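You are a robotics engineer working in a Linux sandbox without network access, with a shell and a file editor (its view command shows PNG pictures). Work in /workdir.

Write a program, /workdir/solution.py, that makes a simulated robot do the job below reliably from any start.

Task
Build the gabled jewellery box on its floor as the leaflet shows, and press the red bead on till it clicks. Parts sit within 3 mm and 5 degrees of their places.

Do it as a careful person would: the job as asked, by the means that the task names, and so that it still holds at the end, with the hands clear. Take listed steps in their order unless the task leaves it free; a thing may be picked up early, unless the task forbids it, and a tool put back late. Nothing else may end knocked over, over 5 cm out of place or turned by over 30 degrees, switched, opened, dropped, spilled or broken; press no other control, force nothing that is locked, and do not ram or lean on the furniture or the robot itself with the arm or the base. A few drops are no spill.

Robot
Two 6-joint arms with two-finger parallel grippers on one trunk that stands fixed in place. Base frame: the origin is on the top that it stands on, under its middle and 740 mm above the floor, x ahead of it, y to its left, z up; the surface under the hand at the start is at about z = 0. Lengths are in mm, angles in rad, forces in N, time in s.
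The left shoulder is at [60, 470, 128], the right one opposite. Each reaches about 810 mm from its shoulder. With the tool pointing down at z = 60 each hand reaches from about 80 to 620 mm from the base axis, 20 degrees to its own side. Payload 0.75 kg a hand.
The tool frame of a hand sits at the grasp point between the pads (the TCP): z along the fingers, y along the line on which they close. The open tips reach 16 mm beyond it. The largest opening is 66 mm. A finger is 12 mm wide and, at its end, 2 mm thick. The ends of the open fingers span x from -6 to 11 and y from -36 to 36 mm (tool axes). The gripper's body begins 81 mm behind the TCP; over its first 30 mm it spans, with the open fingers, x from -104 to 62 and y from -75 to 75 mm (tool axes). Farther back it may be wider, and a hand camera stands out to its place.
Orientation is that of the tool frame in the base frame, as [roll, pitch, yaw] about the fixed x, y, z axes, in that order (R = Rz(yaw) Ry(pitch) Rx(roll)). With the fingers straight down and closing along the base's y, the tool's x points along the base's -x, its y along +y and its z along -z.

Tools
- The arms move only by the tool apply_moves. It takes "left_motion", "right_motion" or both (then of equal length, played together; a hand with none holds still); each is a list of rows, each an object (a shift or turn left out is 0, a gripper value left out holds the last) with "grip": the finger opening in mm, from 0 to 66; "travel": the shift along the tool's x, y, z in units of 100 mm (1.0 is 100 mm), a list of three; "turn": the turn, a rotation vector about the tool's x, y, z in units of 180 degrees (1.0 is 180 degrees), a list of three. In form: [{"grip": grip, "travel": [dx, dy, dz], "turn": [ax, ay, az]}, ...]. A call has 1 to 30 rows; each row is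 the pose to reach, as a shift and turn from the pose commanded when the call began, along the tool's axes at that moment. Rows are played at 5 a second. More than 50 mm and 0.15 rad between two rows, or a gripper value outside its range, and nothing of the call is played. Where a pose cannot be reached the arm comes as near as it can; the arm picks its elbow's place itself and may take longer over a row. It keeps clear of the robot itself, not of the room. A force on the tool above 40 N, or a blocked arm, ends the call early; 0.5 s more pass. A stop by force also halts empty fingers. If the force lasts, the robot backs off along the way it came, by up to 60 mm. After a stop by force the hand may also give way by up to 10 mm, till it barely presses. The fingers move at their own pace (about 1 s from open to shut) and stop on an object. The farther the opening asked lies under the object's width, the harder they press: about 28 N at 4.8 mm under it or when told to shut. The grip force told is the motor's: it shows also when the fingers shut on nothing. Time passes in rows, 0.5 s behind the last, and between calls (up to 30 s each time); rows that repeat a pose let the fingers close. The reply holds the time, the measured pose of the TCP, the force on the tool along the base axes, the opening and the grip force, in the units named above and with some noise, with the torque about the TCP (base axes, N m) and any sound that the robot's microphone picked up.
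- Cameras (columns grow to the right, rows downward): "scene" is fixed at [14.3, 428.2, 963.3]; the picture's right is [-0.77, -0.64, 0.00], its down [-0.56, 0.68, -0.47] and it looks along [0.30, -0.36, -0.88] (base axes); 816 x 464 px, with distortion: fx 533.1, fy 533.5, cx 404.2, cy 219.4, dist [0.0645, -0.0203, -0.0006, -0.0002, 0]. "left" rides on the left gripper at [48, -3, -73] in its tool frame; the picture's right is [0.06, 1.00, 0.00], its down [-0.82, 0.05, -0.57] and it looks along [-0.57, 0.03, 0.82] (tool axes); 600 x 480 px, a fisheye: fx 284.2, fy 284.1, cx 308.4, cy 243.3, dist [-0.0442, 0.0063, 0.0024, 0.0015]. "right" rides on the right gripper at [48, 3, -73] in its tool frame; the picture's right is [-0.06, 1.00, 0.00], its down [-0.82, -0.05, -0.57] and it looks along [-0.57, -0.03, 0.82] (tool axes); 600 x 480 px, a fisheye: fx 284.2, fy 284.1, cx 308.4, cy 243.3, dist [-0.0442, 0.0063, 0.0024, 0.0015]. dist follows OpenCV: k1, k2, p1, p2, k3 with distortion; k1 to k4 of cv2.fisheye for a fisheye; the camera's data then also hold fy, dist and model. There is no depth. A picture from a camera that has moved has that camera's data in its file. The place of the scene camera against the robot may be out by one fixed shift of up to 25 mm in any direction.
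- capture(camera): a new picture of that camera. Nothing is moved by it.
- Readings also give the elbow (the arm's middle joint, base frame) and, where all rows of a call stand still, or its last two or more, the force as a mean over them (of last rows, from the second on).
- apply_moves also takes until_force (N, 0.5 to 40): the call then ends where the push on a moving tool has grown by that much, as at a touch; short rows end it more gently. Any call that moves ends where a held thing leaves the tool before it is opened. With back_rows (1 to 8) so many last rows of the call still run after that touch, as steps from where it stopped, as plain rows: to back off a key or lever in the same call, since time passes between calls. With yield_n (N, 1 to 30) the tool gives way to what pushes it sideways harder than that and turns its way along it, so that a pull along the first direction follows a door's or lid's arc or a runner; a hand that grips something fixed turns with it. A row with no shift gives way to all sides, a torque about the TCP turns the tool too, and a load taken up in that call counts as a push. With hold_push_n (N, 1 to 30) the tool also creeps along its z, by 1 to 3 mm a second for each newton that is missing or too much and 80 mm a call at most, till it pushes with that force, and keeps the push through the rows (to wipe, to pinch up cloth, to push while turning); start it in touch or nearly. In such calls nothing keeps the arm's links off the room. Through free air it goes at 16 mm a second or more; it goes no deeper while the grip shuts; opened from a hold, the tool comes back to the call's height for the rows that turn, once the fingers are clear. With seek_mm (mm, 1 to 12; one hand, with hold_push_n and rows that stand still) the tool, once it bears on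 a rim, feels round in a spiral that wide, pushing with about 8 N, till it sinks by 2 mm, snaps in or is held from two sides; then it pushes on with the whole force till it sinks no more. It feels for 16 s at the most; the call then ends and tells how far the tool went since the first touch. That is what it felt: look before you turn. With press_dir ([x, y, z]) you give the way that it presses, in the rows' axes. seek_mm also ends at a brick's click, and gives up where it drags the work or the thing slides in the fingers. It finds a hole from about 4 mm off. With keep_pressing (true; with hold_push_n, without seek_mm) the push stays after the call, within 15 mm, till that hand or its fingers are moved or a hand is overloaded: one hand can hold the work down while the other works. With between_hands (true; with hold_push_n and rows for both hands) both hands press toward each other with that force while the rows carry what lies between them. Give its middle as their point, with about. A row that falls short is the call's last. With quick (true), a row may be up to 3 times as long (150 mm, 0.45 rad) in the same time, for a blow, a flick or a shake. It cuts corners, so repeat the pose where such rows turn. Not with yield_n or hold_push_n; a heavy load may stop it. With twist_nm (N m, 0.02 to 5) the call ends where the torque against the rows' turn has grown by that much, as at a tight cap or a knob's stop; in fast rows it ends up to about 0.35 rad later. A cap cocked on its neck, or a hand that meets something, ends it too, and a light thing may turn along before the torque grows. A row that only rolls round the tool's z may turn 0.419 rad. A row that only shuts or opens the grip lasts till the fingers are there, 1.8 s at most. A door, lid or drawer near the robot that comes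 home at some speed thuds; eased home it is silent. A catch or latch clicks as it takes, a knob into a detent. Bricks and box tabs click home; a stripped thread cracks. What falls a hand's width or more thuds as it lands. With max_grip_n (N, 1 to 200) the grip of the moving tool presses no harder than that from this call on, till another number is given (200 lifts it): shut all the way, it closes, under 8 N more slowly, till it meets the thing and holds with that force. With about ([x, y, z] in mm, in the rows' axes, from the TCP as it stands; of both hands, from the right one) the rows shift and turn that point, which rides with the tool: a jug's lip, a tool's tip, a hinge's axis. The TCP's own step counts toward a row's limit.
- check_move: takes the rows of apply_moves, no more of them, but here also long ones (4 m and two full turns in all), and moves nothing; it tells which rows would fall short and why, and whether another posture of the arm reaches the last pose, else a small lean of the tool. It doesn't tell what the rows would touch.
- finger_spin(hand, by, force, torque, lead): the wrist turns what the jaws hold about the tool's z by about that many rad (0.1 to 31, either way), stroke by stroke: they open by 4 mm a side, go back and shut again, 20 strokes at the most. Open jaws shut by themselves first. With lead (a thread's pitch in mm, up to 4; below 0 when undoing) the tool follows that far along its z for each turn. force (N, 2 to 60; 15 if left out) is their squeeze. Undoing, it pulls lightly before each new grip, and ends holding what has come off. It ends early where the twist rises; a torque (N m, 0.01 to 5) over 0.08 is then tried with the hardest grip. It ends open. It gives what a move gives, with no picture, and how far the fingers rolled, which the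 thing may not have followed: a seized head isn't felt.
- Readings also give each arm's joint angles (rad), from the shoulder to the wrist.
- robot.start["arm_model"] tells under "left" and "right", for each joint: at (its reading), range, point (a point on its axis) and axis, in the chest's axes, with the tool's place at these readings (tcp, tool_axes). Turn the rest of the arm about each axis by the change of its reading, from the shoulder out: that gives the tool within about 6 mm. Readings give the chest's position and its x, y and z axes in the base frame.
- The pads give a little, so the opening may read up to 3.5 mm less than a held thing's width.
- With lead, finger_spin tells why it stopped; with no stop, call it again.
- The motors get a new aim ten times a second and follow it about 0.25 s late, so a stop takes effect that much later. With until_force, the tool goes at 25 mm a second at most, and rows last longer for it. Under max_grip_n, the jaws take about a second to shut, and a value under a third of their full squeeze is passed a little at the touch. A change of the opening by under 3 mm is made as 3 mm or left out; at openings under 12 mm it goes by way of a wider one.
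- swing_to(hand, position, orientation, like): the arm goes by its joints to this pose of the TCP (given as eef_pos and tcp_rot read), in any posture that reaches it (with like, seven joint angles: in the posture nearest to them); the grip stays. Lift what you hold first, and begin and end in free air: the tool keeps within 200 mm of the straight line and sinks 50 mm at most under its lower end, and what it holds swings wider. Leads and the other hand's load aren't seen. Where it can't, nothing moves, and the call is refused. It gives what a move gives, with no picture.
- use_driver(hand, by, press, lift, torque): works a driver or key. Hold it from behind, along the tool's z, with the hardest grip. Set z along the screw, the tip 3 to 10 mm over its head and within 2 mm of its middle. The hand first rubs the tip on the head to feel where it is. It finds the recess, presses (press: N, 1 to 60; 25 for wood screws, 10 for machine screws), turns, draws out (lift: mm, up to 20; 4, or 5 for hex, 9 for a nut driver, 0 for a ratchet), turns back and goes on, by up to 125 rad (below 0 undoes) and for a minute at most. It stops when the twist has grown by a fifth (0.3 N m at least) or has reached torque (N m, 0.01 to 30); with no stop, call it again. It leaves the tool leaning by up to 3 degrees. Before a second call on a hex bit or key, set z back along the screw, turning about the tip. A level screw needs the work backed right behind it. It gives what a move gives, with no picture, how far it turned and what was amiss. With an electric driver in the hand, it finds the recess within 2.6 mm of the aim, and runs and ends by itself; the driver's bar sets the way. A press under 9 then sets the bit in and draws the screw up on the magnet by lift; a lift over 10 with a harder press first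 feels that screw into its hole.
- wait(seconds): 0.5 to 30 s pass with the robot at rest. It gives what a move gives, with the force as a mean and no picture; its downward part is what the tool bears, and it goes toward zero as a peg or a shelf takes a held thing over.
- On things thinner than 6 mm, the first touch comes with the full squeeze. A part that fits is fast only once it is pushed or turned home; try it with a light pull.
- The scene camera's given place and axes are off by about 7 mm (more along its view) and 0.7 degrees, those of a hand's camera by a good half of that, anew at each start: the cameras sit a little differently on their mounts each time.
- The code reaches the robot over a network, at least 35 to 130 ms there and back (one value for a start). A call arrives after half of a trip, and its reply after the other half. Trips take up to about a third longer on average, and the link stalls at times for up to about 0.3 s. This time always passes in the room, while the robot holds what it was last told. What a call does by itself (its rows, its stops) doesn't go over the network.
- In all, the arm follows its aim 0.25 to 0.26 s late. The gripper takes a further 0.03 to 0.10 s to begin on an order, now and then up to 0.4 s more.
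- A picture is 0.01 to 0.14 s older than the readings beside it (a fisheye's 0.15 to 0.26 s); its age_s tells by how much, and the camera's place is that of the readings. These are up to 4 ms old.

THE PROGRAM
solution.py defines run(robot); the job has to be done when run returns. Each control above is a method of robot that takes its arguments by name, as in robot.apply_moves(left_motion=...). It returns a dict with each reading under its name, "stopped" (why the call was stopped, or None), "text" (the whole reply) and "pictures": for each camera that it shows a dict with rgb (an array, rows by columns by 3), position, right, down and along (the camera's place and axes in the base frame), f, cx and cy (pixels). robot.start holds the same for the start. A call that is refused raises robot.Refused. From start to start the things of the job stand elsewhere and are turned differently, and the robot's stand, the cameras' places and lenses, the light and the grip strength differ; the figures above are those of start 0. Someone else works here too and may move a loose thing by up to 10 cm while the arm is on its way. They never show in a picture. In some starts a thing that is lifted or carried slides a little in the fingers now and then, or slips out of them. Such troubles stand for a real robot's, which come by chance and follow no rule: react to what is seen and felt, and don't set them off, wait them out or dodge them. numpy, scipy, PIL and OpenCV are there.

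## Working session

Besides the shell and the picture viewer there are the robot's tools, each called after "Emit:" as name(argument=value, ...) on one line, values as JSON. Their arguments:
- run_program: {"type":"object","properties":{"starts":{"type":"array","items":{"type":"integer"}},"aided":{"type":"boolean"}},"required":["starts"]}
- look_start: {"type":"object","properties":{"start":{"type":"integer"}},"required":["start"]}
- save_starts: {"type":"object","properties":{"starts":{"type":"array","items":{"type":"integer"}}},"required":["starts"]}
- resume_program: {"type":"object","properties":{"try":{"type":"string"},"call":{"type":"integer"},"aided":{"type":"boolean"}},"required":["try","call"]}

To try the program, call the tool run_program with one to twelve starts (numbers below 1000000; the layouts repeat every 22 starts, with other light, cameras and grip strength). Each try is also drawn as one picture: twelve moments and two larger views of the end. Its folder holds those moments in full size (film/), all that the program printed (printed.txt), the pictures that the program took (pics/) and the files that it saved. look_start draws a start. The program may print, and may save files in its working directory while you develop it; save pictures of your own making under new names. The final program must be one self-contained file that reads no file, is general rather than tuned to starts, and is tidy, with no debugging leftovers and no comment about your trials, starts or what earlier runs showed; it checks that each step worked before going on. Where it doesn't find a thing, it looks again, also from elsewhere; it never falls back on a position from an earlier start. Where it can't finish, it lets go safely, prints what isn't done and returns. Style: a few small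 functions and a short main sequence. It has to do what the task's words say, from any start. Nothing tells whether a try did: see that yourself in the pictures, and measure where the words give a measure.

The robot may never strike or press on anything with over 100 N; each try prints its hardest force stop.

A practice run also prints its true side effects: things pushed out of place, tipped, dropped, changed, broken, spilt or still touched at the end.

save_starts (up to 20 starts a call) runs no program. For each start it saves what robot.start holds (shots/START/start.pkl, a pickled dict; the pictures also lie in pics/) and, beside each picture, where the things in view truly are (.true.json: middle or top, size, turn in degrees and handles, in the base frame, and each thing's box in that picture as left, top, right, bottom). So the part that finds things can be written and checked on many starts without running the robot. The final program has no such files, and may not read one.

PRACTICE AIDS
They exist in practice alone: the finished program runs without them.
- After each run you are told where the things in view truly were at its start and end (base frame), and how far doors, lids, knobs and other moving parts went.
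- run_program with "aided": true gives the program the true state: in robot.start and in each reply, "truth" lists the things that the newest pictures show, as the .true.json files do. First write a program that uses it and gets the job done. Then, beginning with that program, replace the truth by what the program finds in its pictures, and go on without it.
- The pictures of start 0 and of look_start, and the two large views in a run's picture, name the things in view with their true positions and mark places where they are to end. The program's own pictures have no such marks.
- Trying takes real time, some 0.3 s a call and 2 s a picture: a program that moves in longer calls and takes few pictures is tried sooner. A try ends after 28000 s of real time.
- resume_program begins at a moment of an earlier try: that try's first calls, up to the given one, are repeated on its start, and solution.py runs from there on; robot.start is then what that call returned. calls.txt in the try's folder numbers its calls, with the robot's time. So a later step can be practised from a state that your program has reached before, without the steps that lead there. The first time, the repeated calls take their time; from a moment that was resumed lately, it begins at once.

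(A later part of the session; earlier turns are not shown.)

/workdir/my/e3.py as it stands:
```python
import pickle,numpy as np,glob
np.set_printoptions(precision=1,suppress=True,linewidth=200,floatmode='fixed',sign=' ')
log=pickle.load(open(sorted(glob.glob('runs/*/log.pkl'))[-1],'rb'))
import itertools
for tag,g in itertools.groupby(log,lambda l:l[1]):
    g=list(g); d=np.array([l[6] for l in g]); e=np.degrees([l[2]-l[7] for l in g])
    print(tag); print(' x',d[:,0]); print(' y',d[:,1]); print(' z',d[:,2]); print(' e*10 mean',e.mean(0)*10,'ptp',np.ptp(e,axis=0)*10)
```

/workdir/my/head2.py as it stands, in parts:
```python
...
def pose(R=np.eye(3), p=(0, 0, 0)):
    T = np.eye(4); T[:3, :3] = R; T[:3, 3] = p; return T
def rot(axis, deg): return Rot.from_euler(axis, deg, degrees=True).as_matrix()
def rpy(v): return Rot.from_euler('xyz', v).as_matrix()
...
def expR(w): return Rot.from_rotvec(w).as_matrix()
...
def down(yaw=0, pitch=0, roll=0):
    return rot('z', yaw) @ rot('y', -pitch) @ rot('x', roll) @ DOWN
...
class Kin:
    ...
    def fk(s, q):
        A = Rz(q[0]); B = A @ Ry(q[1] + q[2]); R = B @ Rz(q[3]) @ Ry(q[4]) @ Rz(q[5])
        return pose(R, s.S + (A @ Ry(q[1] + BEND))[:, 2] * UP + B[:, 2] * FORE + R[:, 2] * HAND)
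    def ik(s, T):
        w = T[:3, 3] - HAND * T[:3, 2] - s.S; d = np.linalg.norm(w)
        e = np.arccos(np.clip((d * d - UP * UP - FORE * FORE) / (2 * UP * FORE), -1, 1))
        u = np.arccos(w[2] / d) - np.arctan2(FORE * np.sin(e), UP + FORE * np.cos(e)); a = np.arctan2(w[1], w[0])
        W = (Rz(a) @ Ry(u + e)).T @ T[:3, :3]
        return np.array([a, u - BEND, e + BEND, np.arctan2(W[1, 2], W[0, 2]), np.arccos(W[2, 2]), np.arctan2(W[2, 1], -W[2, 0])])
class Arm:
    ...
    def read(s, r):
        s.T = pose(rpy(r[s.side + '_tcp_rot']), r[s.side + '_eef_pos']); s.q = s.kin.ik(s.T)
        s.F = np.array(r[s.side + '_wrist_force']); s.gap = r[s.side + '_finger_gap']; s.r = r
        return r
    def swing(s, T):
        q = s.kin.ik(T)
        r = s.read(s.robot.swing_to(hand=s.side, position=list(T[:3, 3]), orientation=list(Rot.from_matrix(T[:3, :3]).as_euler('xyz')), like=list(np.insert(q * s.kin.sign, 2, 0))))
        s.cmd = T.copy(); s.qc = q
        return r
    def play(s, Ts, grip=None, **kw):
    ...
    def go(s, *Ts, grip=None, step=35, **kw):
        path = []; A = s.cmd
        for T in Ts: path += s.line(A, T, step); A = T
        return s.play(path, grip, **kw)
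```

```bash
cd /workdir; python3 my/e3.py
```

```text
still
 x [-0.3 -0.3 -0.4 -0.4 -0.4 -0.4 -0.3 -0.3]
 y [ 3.5  3.4  3.3  3.2  3.1  3.1  3.1  3.0]
 z [-16.6 -16.6 -16.5 -16.4 -16.4 -16.4 -16.0 -16.0]
 e*10 mean [ -0.2  -5.0 -14.1  -6.0   2.8   4.3] ptp [ 0.0  0.6  2.3  0.0  1.1  0.0]
tiny
 x [-0.3 -0.4 -0.4 -0.4 -0.4 -0.4 -0.5 -0.5 -0.7 -0.7 -0.7 -0.7 -0.8 -0.8]
 y [ 2.9  2.9  2.8  2.8  2.7  2.7  2.6  2.6  2.5  2.5  2.4  2.4  2.3  2.3]
 z [-16.0 -16.0 -16.0 -16.0 -16.0 -16.0 -16.0 -16.0 -16.3 -16.4 -16.4 -16.4 -16.4 -16.5]
 e*10 mean [  0.8  -6.1 -12.1  -6.0   2.1   4.3] ptp [ 1.2  1.2  1.9  0.0  0.1  0.0]
small
 x [-1.2 -0.6 -1.3 -0.9 -1.8 -1.1 -1.6 -1.0 -1.6 -1.0 -1.6 -1.0 -1.5 -0.9]
 y [ 2.4  2.3  2.3  2.4  2.3  2.2  2.1  2.1  2.1  2.1  2.1  2.1  2.0  2.0]
 z [-16.6 -16.6 -16.6 -16.7 -16.4 -16.3 -16.2 -16.3 -16.4 -16.4 -16.5 -16.5 -16.4 -16.4]
 e*10 mean [  0.9  -7.4 -10.0  -5.6   0.0   4.1] ptp [ 0.5  2.2  4.3  1.2  3.9  0.6]
still10
 x [-1.2 -1.1 -1.2 -1.3 -1.3 -1.3 -1.4 -1.3]
 y [ 1.9  1.9  1.9  2.2  2.2  2.2  2.2  2.0]
 z [-16.4 -16.5 -16.8 -17.2 -17.4 -17.5 -17.7 -17.6]
 e*10 mean [ 0.9 -8.7 -9.0 -4.9  0.1  3.8] ptp [ 0.0  0.0  1.1  0.0  1.1  0.0]
small10
 x [-0.9 -0.9 -0.8 -0.8 -0.8 -0.7 -0.7 -0.9]
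 y [ 1.9  1.9  1.8  1.8  1.8  1.7  1.7  1.9]
 z [-17.5 -17.4 -17.3 -17.4 -17.3 -17.2 -17.2 -17.6]
 e*10 mean [ 0.7 -9.7 -7.2 -4.9 -0.8  3.8] ptp [ 0.0  0.6  1.7  0.0  2.3  0.0]
still
 x [ 2.7  2.6  2.5  2.5  2.4  2.3  2.3  2.2]
 y [ 0.7  0.8  0.9  0.9  1.0  1.1  1.5  1.6]
 z [-12.1 -12.1 -12.1 -12.1 -12.1 -12.1 -12.2 -12.2]
 e*10 mean [ -4.2 -17.4   3.3   2.5  -5.9  -4.1] ptp [ 0.0  1.1  1.1  0.0  1.1  1.1]
tiny
 x [ 2.2  2.1  2.0  1.9  1.9  1.8  1.8  1.4  1.4  1.3  1.3  1.2  1.2  1.1]
 y [ 1.6  1.6  1.7  1.7  1.8  1.8  1.8  1.7  1.8  1.8  1.8  1.8  1.8  1.9]
 z [-12.1 -12.1 -12.1 -12.1 -12.1 -12.0 -12.0 -11.8 -11.7 -11.7 -11.7 -11.6 -11.6 -11.6]
 e*10 mean [ -3.3 -16.3   2.0   1.7  -6.2  -3.3] ptp [ 1.2  1.8  1.2  1.2  0.0  0.1]
small
 x [ 0.8  1.1  0.4  1.0  0.3  0.8  0.1  0.8  0.1  0.6  0.0  0.5 -0.2  0.1]
 y [ 1.9  1.5  1.5  1.5  1.6  1.6  1.7  1.5  1.6  1.6  1.7  1.9  1.9  1.8]
 z [-11.5 -11.5 -11.5 -11.5 -11.5 -11.5 -11.5 -11.5 -11.5 -11.5 -11.5 -11.7 -11.7 -11.7]
 e*10 mean [ -2.0 -14.6   0.3   1.2  -5.6  -1.8] ptp [ 1.1  1.7  3.0  1.1  1.2  1.9]
still10
 x [-0.3 -0.5 -0.6 -0.7 -0.8 -0.9 -0.9 -1.0]
 y [ 1.6  1.7  1.8  1.8  1.9  1.9  1.9  1.9]
 z [-11.4 -11.4 -11.4 -11.3 -11.3 -11.4 -11.3 -11.2]
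 e*10 mean [ -0.7 -12.6  -1.9   0.2  -4.6  -0.4] ptp [ 1.1  0.6  1.7  0.0  1.1  0.0]
small10
 x [-0.7 -0.8 -0.8 -0.7 -0.7 -0.8 -0.9 -0.9]
 y [ 1.9  1.9  2.0  1.9  2.0  2.0  2.1  2.1]
 z [-11.1 -11.0 -10.9 -10.6 -10.5 -10.4 -10.3 -10.2]
 e*10 mean [ -0.6 -11.5  -2.4   0.3  -4.9  -0.9] ptp [ 0.0  2.3  0.0  0.0  2.3  0.0]
```

```bash
cd /workdir; cat my/head2.py > solution.py; cat >> solution.py <<'EOF'

def run(robot):
    L, Rr = Arm(robot, 'left'), Arm(robot, 'right')
    log = []
    L.swing(pose(down(), [300, 300, 220])); Rr.swing(pose(down(), [300, -400, 220]))
    def rec(a, tag): log.append((a.side, tag, a.qc.copy(), a.q.copy(), a.F.copy(), a.r['t'], a.T[:3, 3] - a.cmd[:3, 3], np.delete(a.r[a.side + '_joint angles'], 2) * a.kin.sign))
    a = L; P = pose(down(-90, 45), [380, -100, 150])
    for tag, f in [('roll', lambda i: P @ pose(rot('z', 0.1 * i))), ('pitch', lambda i: P @ pose(rot('y', 0.1 * i))), ('x', lambda i: pose(p=[0.5 * i, 0, 0]) @ P), ('z', lambda i: pose(p=[0, 0, -0.7 * i]) @ P)]:
        a.go(f(-25), f(0), f(0), f(0))
        for i in range(28): a.play([f(i)]); rec(a, tag)
    pickle.dump(log, open('log.pkl', 'wb'))
EOF
cat > my/e4.py <<'EOF'
import pickle,numpy as np,glob,itertools
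np.set_printoptions(suppress=True,linewidth=220)
log=pickle.load(open(sorted(glob.glob('runs/*/log.pkl'))[-1],'rb'))
for tag,g in itertools.groupby(log,lambda l:l[1]):
    g=list(g); d=np.array([l[6] for l in g]); q=np.array([l[7] for l in g]); qc=np.array([l[2] for l in g])
    print(tag,'cmd mrad',((qc[-1]-qc[0])*1000).round()); print(((q-q[0])*1000).round().astype(int).T); print((d*10).round().astype(int).T)
EOF
```

```text
(no output)
```

Emit:
run_program(starts=[13])

```text
start 13: the program ran to its end; ended at 98 s after 118 calls; force stops 0; side effects: none; picture: runs/011_start13/film.png
truly, at the start (base frame, mm): grooved post middle [434.0, 312.0, 60.0], turned -90.0 degrees; grooved post middle [376.0, 312.0, 60.0], turned -90.0 degrees; grooved post middle [318.0, 312.0, 60.0], turned -90.0 degrees; grooved post middle [260.0, 312.0, 60.0], turned -90.0 degrees; long wall middle [264.0, -275.0, 50.0], turned -90.0 degrees; short wall middle [264.0, -422.0, 50.0], turned -90.0 degrees; long wall middle [206.0, -275.0, 50.0], turned -90.0 degrees; short wall middle [206.0, -422.0, 50.0], turned -90.0 degrees; ring insert middle [416.0, -275.0, 38.0], turned -90.0 degrees; eaves frame middle [412.0, 170.0, 24.0], turned -90.0 degrees; pointed gable middle [334.0, -422.0, 45.0], turned -90.0 degrees; pointed gable middle [409.0, -422.0, 45.0], turned -90.0 degrees; roof panel middle [303.0, 170.0, 25.0], turned -90.0 degrees; roof panel middle [215.0, 170.0, 25.0], turned -90.0 degrees; ridge beam middle [140.0, -35.0, 11.0], turned 76.0 degrees; ridge bead middle [112.0, 123.0, 8.0], turned -144.0 degrees
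truly, at the end (base frame, mm): grooved post middle [434.0, 312.0, 60.0], turned -90.0 degrees; grooved post middle [376.0, 312.0, 60.0], turned -90.0 degrees; grooved post middle [318.0, 312.0, 60.0], turned -90.0 degrees; grooved post middle [260.0, 312.0, 60.0], turned -90.0 degrees; long wall middle [264.0, -275.0, 50.0], turned -90.0 degrees; short wall middle [264.0, -422.0, 50.0], turned -90.0 degrees; long wall middle [206.0, -275.0, 50.0], turned -90.0 degrees; short wall middle [206.0, -422.0, 50.0], turned -90.0 degrees; ring insert middle [416.0, -275.0, 38.0], turned -90.0 degrees; eaves frame middle [412.0, 170.0, 24.0], turned -90.0 degrees; pointed gable middle [334.0, -422.0, 45.0], turned -90.0 degrees; pointed gable middle [409.0, -422.0, 45.0], turned -90.0 degrees; roof panel middle [303.0, 170.0, 25.0], turned -90.0 degrees; roof panel middle [215.0, 170.0, 25.0], turned -90.0 degrees; ridge beam middle [140.0, -35.0, 11.0], turned 76.0 degrees; ridge bead middle [112.0, 123.0, 8.0], turned -144.0 degrees
```

```bash
cd /workdir; python3 my/e4.py
```

```text
roll cmd mrad [ 0.  0.  0.  0.  0. 47.]
[[  0   0   0  -2  -2  -2  -2  -2  -2  -2  -2  -2  -2  -2  -2  -2  -2  -2  -2  -2  -2  -2  -2  -2  -2  -2  -2  -2]
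 [  0   0   0   3   5   5   5   7   8   8   8   8   8   8   8   8   8   8   8  10  10  10  10  10  10  10  10  10]
 [  0  -2  -2 -10 -14 -14 -14 -21 -21 -21 -21 -21 -21 -21 -23 -23 -23 -23 -23 -23 -23 -24 -24 -24 -24 -24 -24 -24]
 [  0   0   0   0   2   2   2   2   2   2   2   2   2   2   2   2   2   2   2   2   2   2   0  -3  -7  -7  -7  -7]
 [  0   2   2   7  11  11  11  16  14  14  14  14  14  16  16  16  16  18  18  18  18  18  18  16  13  11  11  11]
 [  0   0   0   0   0   0   0   2   7  13  13  13  21  21  21  21  21  27  27  27  27  27  37  41  42  42  53  53]]
[[   3    2    2    4    1    1    1    1    4    4    4    4    4    0    0    0    0   -3   -3   -3   -4   -4   -5   -3    0   -1   -2   -2]
 [  51   50   46   40   40   39   38   34   31   30   30   30   29   31   30   29   29   30   29   29   27   27   25   19   14   15   14   14]
 [-162 -158 -158 -150 -145 -144 -143 -144 -142 -142 -142 -143 -143 -146 -145 -145 -145 -146 -146 -146 -146 -146 -145 -136 -132 -134 -134 -135]]
pitch cmd mrad [ -8.  23. -64.  65.  62. -62.]
[[  0   0   0   0   0   0   0   0   0   0   0   0   0   0  -1  -1  -1  -1  -1  -1  -1  -1  -1  -1  -1  -1  -1  -1]
 [  0   0   0   0   2   2   2   2   2   2   2   7   7   9   9   9   9   9   9   9  11  11  11  12  16  16  16  16]
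 [  0  -2  -2  -2  -2  -4  -9 -11 -11 -11 -11 -32 -33 -33 -35 -35 -35 -35 -35 -42 -42 -42 -44 -49 -58 -58 -58 -60]
 [  0   0   0   0   0   0  12  14  14  21  21  30  30  30  30  30  30  33  33  42  42  42  42  49  59  59  59  59]
 [  0   0   0   0   0   0  10  10  10  10  12  28  30  30  30  30  28  31  35  44  44  44  44  50  57  57  57  59]
 [  0   0   0   0   0   0 -16 -16 -16 -18 -18 -32 -32 -32 -32 -32 -32 -37 -37 -44 -44 -44 -44 -52 -59 -59 -59 -59]]
[[ -11  -11  -10  -12  -11  -11   -8   -7   -7    1   -2    4    5    5    5    5    4    3    0    3    3    3    3    7   12   12   11   11]
 [  31   30   29   30   30   29   41   40   39   44   45   35   34   33   32   31   31   35   38   46   45   44   43   46   49   47   46   45]
 [-187 -185 -184 -184 -182 -181 -175 -175 -174 -175 -175 -151 -151 -150 -149 -150 -151 -155 -156 -153 -152 -151 -150 -151 -152 -152 -151 -150]]
x cmd mrad [ 20.  39. -70.   2.  37.  -1.]
[[  0   0   1   1   3   5   5   6   6   6   8   8   8   8  10  10  12  12  12  13  15  15  15  17  17  17  19  19]
 [  0   0   0   0   0   0   0   0   2   2   6   6   6   7   9  13  13  13  13  16  16  18  18  21  21  25  27  27]
 [  0   0  -3  -3  -7 -16 -17 -19 -23 -24 -31 -31 -31 -37 -40 -44 -44 -44 -45 -52 -52 -56 -56 -59 -61 -65 -72 -72]
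 [  0   0  -2  -2  -2  -2  -2  -2  -2  -2  -2  -2  -2  -2  -2  -2  -2  -2  -2  -2  -2  -2   0   0   0   0   0   0]
 [  0   0   1   1   5   8  10  10  14  14  17  17  17  19  22  22  22  22  22  26  28  28  31  31  31  33  36  36]
 [  0   0   2   2   2   2   2   2   2   2   2   2   2   2   2   2   2   2   2   2   2   2   2   2   2   2   2   2]]
[[ -43  -47  -43  -47  -42  -43  -41  -45  -40  -42  -47  -51  -55  -49  -47  -44  -46  -50  -54  -50  -46  -44  -50  -47  -51  -48  -49  -53]
 [  18   18   21   21   23   16   17   17   16   17    9    9    9   10    8    8    8    8    7    7   13   12   13    9    9   12    7    7]
 [-240 -238 -229 -226 -216 -188 -176 -175 -165 -158 -153 -152 -152 -153 -149 -155 -154 -153 -152 -145 -146 -150 -148 -155 -154 -159 -154 -153]]
z cmd mrad [  0.  11.  44. -26. -45.  40.]
[[  0   0   0   0   0   0   0   0   0   0   0   0   0   0   0   0   0   0   0   0   0   0   0   0   0   0   0   0]
 [  0   0   0  -1  -1  -1  -1  -1  -1  -3  -3  -3  -3  -3  -3  -3  -3  -3  -3  -3  -3  -3  -3  -5  -5  -5  -5  -5]
 [  0   2   7   7   7   9  18  19  19  21  21  21  25  28  32  32  32  32  33  33  33  37  39  40  44  44  44  47]
 [  0   0  -4  -4  -4  -6  -6  -7  -9  -9  -9  -9 -13 -14 -16 -16 -16 -18 -18 -18 -20 -21 -23 -23 -25 -25 -27 -28]
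 [  0  -2  -3  -3  -5  -7 -10 -12 -14 -16 -16 -17 -19 -23 -26 -26 -26 -28 -30 -30 -31 -35 -37 -38 -40 -40 -42 -43]
 [  0   1   5   5   7   8  10  14  14  14  15  15  21  22  24  26  26  28  29  29  31  31  35  35  36  38  40  45]]
[[  16   16   12   11   11   11    4    2    4    4    4    4    1    3    0   -1   -1    0    1    0    4    6    5    3    1    0    1    0]
 [  14   12   14   14   13   12   22   22   21   20   20   18   20   21   21   20   21   18   17   17   15   15   16   17   17   17   14   17]
 [-246 -237 -248 -241 -232 -227 -245 -243 -236 -227 -220 -212 -212 -216 -217 -210 -203 -193 -186 -179 -171 -173 -171 -171 -171 -165 -157 -158]]
```

```bash
cd /workdir
python3 - <<'EOF'
import pickle,numpy as np
exec(open('my/head2.py').read())
np.set_printoptions(suppress=True,linewidth=220)
log=pickle.load(open('runs/011_start13/log.pkl','rb')); k=Kin('left')
for tag in ('roll','pitch'):
    g=[l for l in log if l[1]==tag]; q=np.array([l[7] for l in g]); print(tag); print(((q-q[0])*1000).round().astype(int).T[3:])
    def aim(T,mode):
        r=Rot.from_matrix(T[:3,:3])
        R={'rpy':lambda:rpy(r.as_euler('xyz').round(2)),'rv':lambda:expR(r.as_rotvec().round(2)),'q':lambda:Rot.from_quat(r.as_quat().round(2)).as_matrix()}[mode]()
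        return k.ik(pose(R,T[:3,3]))
    for mode in ('rpy','rv'):
        a=np.array([aim(k.fk(l[2]),mode) for l in g]); print(mode); print(((a-a[0])*1000).round().astype(int).T[3:])
EOF
```

```text
roll
[[ 0  0  0  0  2  2  2  2  2  2  2  2  2  2  2  2  2  2  2  2  2  2  0 -3 -7 -7 -7 -7]
 [ 0  2  2  7 11 11 11 16 14 14 14 14 14 16 16 16 16 18 18 18 18 18 18 16 13 11 11 11]
 [ 0  0  0  0  0  0  0  2  7 13 13 13 21 21 21 21 21 27 27 27 27 27 37 41 42 42 53 53]]
rpy
[[  0   3   3  -3   5   5   5  -1  -1  -1   7   1   1   1   1  -4   3  18  18  12  12  20  20  14  14  14  14  16]
 [  0  -4  -4   5  -8  -8  -8   1   1   1 -12  -3  -3  -3  -3   7  -7   5   5  14  14   1   1  10  10  10  10   6]
 [  0  -2  -2   9   4   4   4  15  15  15   9  20  20  20  20  31  26  12  12  23  23  18  18  29  29  29  29  36]]
rv
[[  0   0   0  -7  -3  -3   7   7   7   0   0   0   4   4   4  -3  -3  -3  -3  -3   3   3   3   3   3   3  -4   1]
 [  0   0   0  -9   5   5   1   1   1  -8  -8  -8   7   7   7  -3  -3  -3  -3  -3  -1  -1  -1  -1  -1  -1 -10   5]
 [  0   0   0  13  12  12   6   6   6  20  20  20  18  18  18  32  32  32  32  32  38  38  38  38  38  38  51  49]]
pitch
[[  0   0   0   0   0   0  12  14  14  21  21  30  30  30  30  30  30  33  33  42  42  42  42  49  59  59  59  59]
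 [  0   0   0   0   0   0  10  10  10  10  12  28  30  30  30  30  28  31  35  44  44  44  44  50  57  57  57  59]
 [  0   0   0   0   0   0 -16 -16 -16 -18 -18 -32 -32 -32 -32 -32 -32 -37 -37 -44 -44 -44 -44 -52 -59 -59 -59 -59]]
rpy
[[  0  15  17  17  15  15  29  29  32  29  29  29  43  43  46  46  46  43  57  57  57  59  57  59  72  70  72  70]
 [  0  12   8   8  12  12  25  25  21  25  25  25  38  38  34  34  34  38  52  52  52  47  52  47  61  65  61  65]
 [  0 -14 -16 -16 -14 -14 -28 -28 -29 -28 -28 -28 -41 -41 -43 -43 -43 -41 -54 -54 -54 -55 -54 -55 -68 -66 -68 -66]]
rv
[[  0   0   0   0  10  20  20  20  20  20  20  30  30  30  40  40  40  40  50  50  50  50  59  59  59  59  68  68]
 [  0   0   0   0  -4  20  20  20  20  20  20  16  16  16  41  41  41  41  37  37  37  37  62  62  62  62  58  58]
 [  0   0   0   0  -5 -20 -20 -20 -20 -20 -20 -25 -25 -25 -39 -39 -39 -39 -45 -45 -45 -45 -58 -58 -58 -58 -63 -63]]
```

```bash
cd /workdir && ls -la my runs shots | head -100 && cat my/head2.py
```

```text
my:
total 14220
drwxr-xr-x 2 agent agent    4096 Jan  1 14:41 .
drwxr-xr-x 7 agent agent    4096 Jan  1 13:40 ..
-rw-r--r-- 1 agent agent 2410511 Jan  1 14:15 a.png
-rw-r--r-- 1 agent agent    8632 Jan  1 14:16 ba0.pkl
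-rw-r--r-- 1 agent agent    2082 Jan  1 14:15 ba0.py
-rw-r--r-- 1 agent agent    1895 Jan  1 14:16 cal0.py
-rw-r--r-- 1 agent agent    1177 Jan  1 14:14 cam0.py
-rw-r--r-- 1 agent agent     485 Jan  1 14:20 e1.py
-rw-r--r-- 1 agent agent     654 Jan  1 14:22 e2.py
-rw-r--r-- 1 agent agent     473 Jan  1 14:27 e3.py
-rw-r--r-- 1 agent agent     456 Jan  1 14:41 e4.py
-rw-r--r-- 1 agent agent    1211 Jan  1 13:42 head0.py
-rw-r--r-- 1 agent agent    3686 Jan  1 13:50 head1.py
-rw-r--r-- 1 agent agent    3395 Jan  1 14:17 head2.py
-rw-r--r-- 1 agent agent    3603 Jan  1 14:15 kit0.py
-rw-r--r-- 1 agent agent     703 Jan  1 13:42 mont.py
-rw-r--r-- 1 agent agent 3586476 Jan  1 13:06 scenes0.png
-rw-r--r-- 1 agent agent 3663734 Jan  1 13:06 scenes12.png
-rw-r--r-- 1 agent agent 1273994 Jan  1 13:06 scenes18.png
-rw-r--r-- 1 agent agent 3526741 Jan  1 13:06 scenes6.png
-rw-r--r-- 1 agent agent     412 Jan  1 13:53 show.py
-rw-r--r-- 1 agent agent     597 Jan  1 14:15 t1.py
-rw-r--r-- 1 agent agent    7807 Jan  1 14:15 vis0.py

runs:
total 48
drwxr-xr-x 12 agent agent 4096 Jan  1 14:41 .
drwxr-xr-x  7 agent agent 4096 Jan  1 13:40 ..
drwxr-xr-x  3 agent agent 4096 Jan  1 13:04 002_start1
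drwxr-xr-x  4 agent agent 4096 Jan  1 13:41 003_start0
drwxr-xr-x  4 agent agent 4096 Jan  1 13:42 004_start0
drwxr-xr-x  4 agent agent 4096 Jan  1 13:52 005_start13
drwxr-xr-x  4 agent agent 4096 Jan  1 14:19 006_start13
drwxr-xr-x  4 agent agent 4096 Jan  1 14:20 007_start13
drwxr-xr-x  4 agent agent 4096 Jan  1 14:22 008_start13
drwxr-xr-x  4 agent agent 4096 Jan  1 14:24 009_start13
drwxr-xr-x  4 agent agent 4096 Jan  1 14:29 010_start13
drwxr-xr-x  4 agent agent 4096 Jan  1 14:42 011_start13

shots:
total 88
drwxr-xr-x 22 agent agent 4096 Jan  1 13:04 .
drwxr-xr-x  7 agent agent 4096 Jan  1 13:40 ..
drwxr-xr-x  3 agent agent 4096 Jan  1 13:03 0
drwxr-xr-x  3 agent agent 4096 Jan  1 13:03 1
drwxr-xr-x  3 agent agent 4096 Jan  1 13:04 10
drwxr-xr-x  3 agent agent 4096 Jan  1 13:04 11
drwxr-xr-x  3 agent agent 4096 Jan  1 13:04 12
drwxr-xr-x  3 agent agent 4096 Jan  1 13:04 13
drwxr-xr-x  3 agent agent 4096 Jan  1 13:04 14
drwxr-xr-x  3 agent agent 4096 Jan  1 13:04 15
drwxr-xr-x  3 agent agent 4096 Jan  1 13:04 16
drwxr-xr-x  3 agent agent 4096 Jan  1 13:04 17
drwxr-xr-x  3 agent agent 4096 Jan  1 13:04 18
drwxr-xr-x  3 agent agent 4096 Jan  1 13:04 19
drwxr-xr-x  3 agent agent 4096 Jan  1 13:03 2
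drwxr-xr-x  3 agent agent 4096 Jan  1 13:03 3
drwxr-xr-x  3 agent agent 4096 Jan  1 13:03 4
drwxr-xr-x  3 agent agent 4096 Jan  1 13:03 5
drwxr-xr-x  3 agent agent 4096 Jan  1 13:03 6
drwxr-xr-x  3 agent agent 4096 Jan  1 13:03 7
drwxr-xr-x  3 agent agent 4096 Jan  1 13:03 8
drwxr-xr-x  3 agent agent 4096 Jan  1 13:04 9
import numpy as np, pickle
from scipy.spatial.transform import Rotation as Rot

def pose(R=np.eye(3), p=(0, 0, 0)):
    T = np.eye(4); T[:3, :3] = R; T[:3, 3] = p; return T
def rot(axis, deg): return Rot.from_euler(axis, deg, degrees=True).as_matrix()
def rpy(v): return Rot.from_euler('xyz', v).as_matrix()
def logR(R): return Rot.from_matrix(R).as_rotvec()
def expR(w): return Rot.from_rotvec(w).as_matrix()
inv = np.linalg.inv
DOWN = np.diag([-1., 1., -1.])
def down(yaw=0, pitch=0, roll=0):
    return rot('z', yaw) @ rot('y', -pitch) @ rot('x', roll) @ DOWN
def Rz(a): c, s = np.cos(a), np.sin(a); return np.array([[c, -s, 0], [s, c, 0], [0, 0, 1]])
def Ry(a): c, s = np.cos(a), np.sin(a); return np.array([[c, 0, s], [0, 1, 0], [-s, 0, c]])
UP, FORE, HAND, BEND = 305.85, 300., 199.7, 0.196
class Kin:
    def __init__(s, side): s.S = np.array([60, 470 if side == 'left' else -470, 128.]); s.sign = np.array([-1, 1, 1, -1, 1, -1]) if side == 'left' else np.ones(6)
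    def fk(s, q):
        A = Rz(q[0]); B = A @ Ry(q[1] + q[2]); R = B @ Rz(q[3]) @ Ry(q[4]) @ Rz(q[5])
        return pose(R, s.S + (A @ Ry(q[1] + BEND))[:, 2] * UP + B[:, 2] * FORE + R[:, 2] * HAND)
    def ik(s, T):
        w = T[:3, 3] - HAND * T[:3, 2] - s.S; d = np.linalg.norm(w)
        e = np.arccos(np.clip((d * d - UP * UP - FORE * FORE) / (2 * UP * FORE), -1, 1))
        u = np.arccos(w[2] / d) - np.arctan2(FORE * np.sin(e), UP + FORE * np.cos(e)); a = np.arctan2(w[1], w[0])
        W = (Rz(a) @ Ry(u + e)).T @ T[:3, :3]
        return np.array([a, u - BEND, e + BEND, np.arctan2(W[1, 2], W[0, 2]), np.arccos(W[2, 2]), np.arctan2(W[2, 1], -W[2, 0])])
class Arm:
    def __init__(s, robot, side):
        s.robot, s.side = robot, side
        s.kin = Kin(side); s.read(robot.start); s.cmd = s.T.copy(); s.qc = s.q.copy()
    def read(s, r):
        s.T = pose(rpy(r[s.side + '_tcp_rot']), r[s.side + '_eef_pos']); s.q = s.kin.ik(s.T)
        s.F = np.array(r[s.side + '_wrist_force']); s.gap = r[s.side + '_finger_gap']; s.r = r
        return r
    def swing(s, T):
        q = s.kin.ik(T)
        r = s.read(s.robot.swing_to(hand=s.side, position=list(T[:3, 3]), orientation=list(Rot.from_matrix(T[:3, :3]).as_euler('xyz')), like=list(np.insert(q * s.kin.sign, 2, 0))))
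        s.cmd = T.copy(); s.qc = q
        return r
    def play(s, Ts, grip=None, **kw):
        for k in range(0, len(Ts), 30):
            rows = []
            for T in Ts[k:k + 30]:
                D = inv(s.cmd) @ T
                rows.append(dict(travel=list(D[:3, 3] / 100), turn=list(logR(D[:3, :3]) / np.pi)))
                if grip is not None: rows[-1]['grip'] = grip
            r = s.read(s.robot.apply_moves(**{s.side + '_motion': rows}, **kw))
            s.cmd = T.copy()
            if 'out of reach' in r['text'] or r['stopped']: print('!!', r['stopped'], [l for l in r['text'].split('\n') if 'reach' in l])
        s.qc = s.kin.ik(s.cmd)
        return r
    def line(s, A, B, step=35):
        d = B[:3, 3] - A[:3, 3]; w = logR(B[:3, :3] @ A[:3, :3].T)
        n = int(max(1, np.ceil(np.linalg.norm(d) / step), np.ceil(np.linalg.norm(w) / 0.13)))
        return [pose(expR(w * i / n) @ A[:3, :3], A[:3, 3] + d * i / n) for i in range(1, n + 1)]
    def go(s, *Ts, grip=None, step=35, **kw):
        path = []; A = s.cmd
        for T in Ts: path += s.line(A, T, step); A = T
        return s.play(path, grip, **kw)
```

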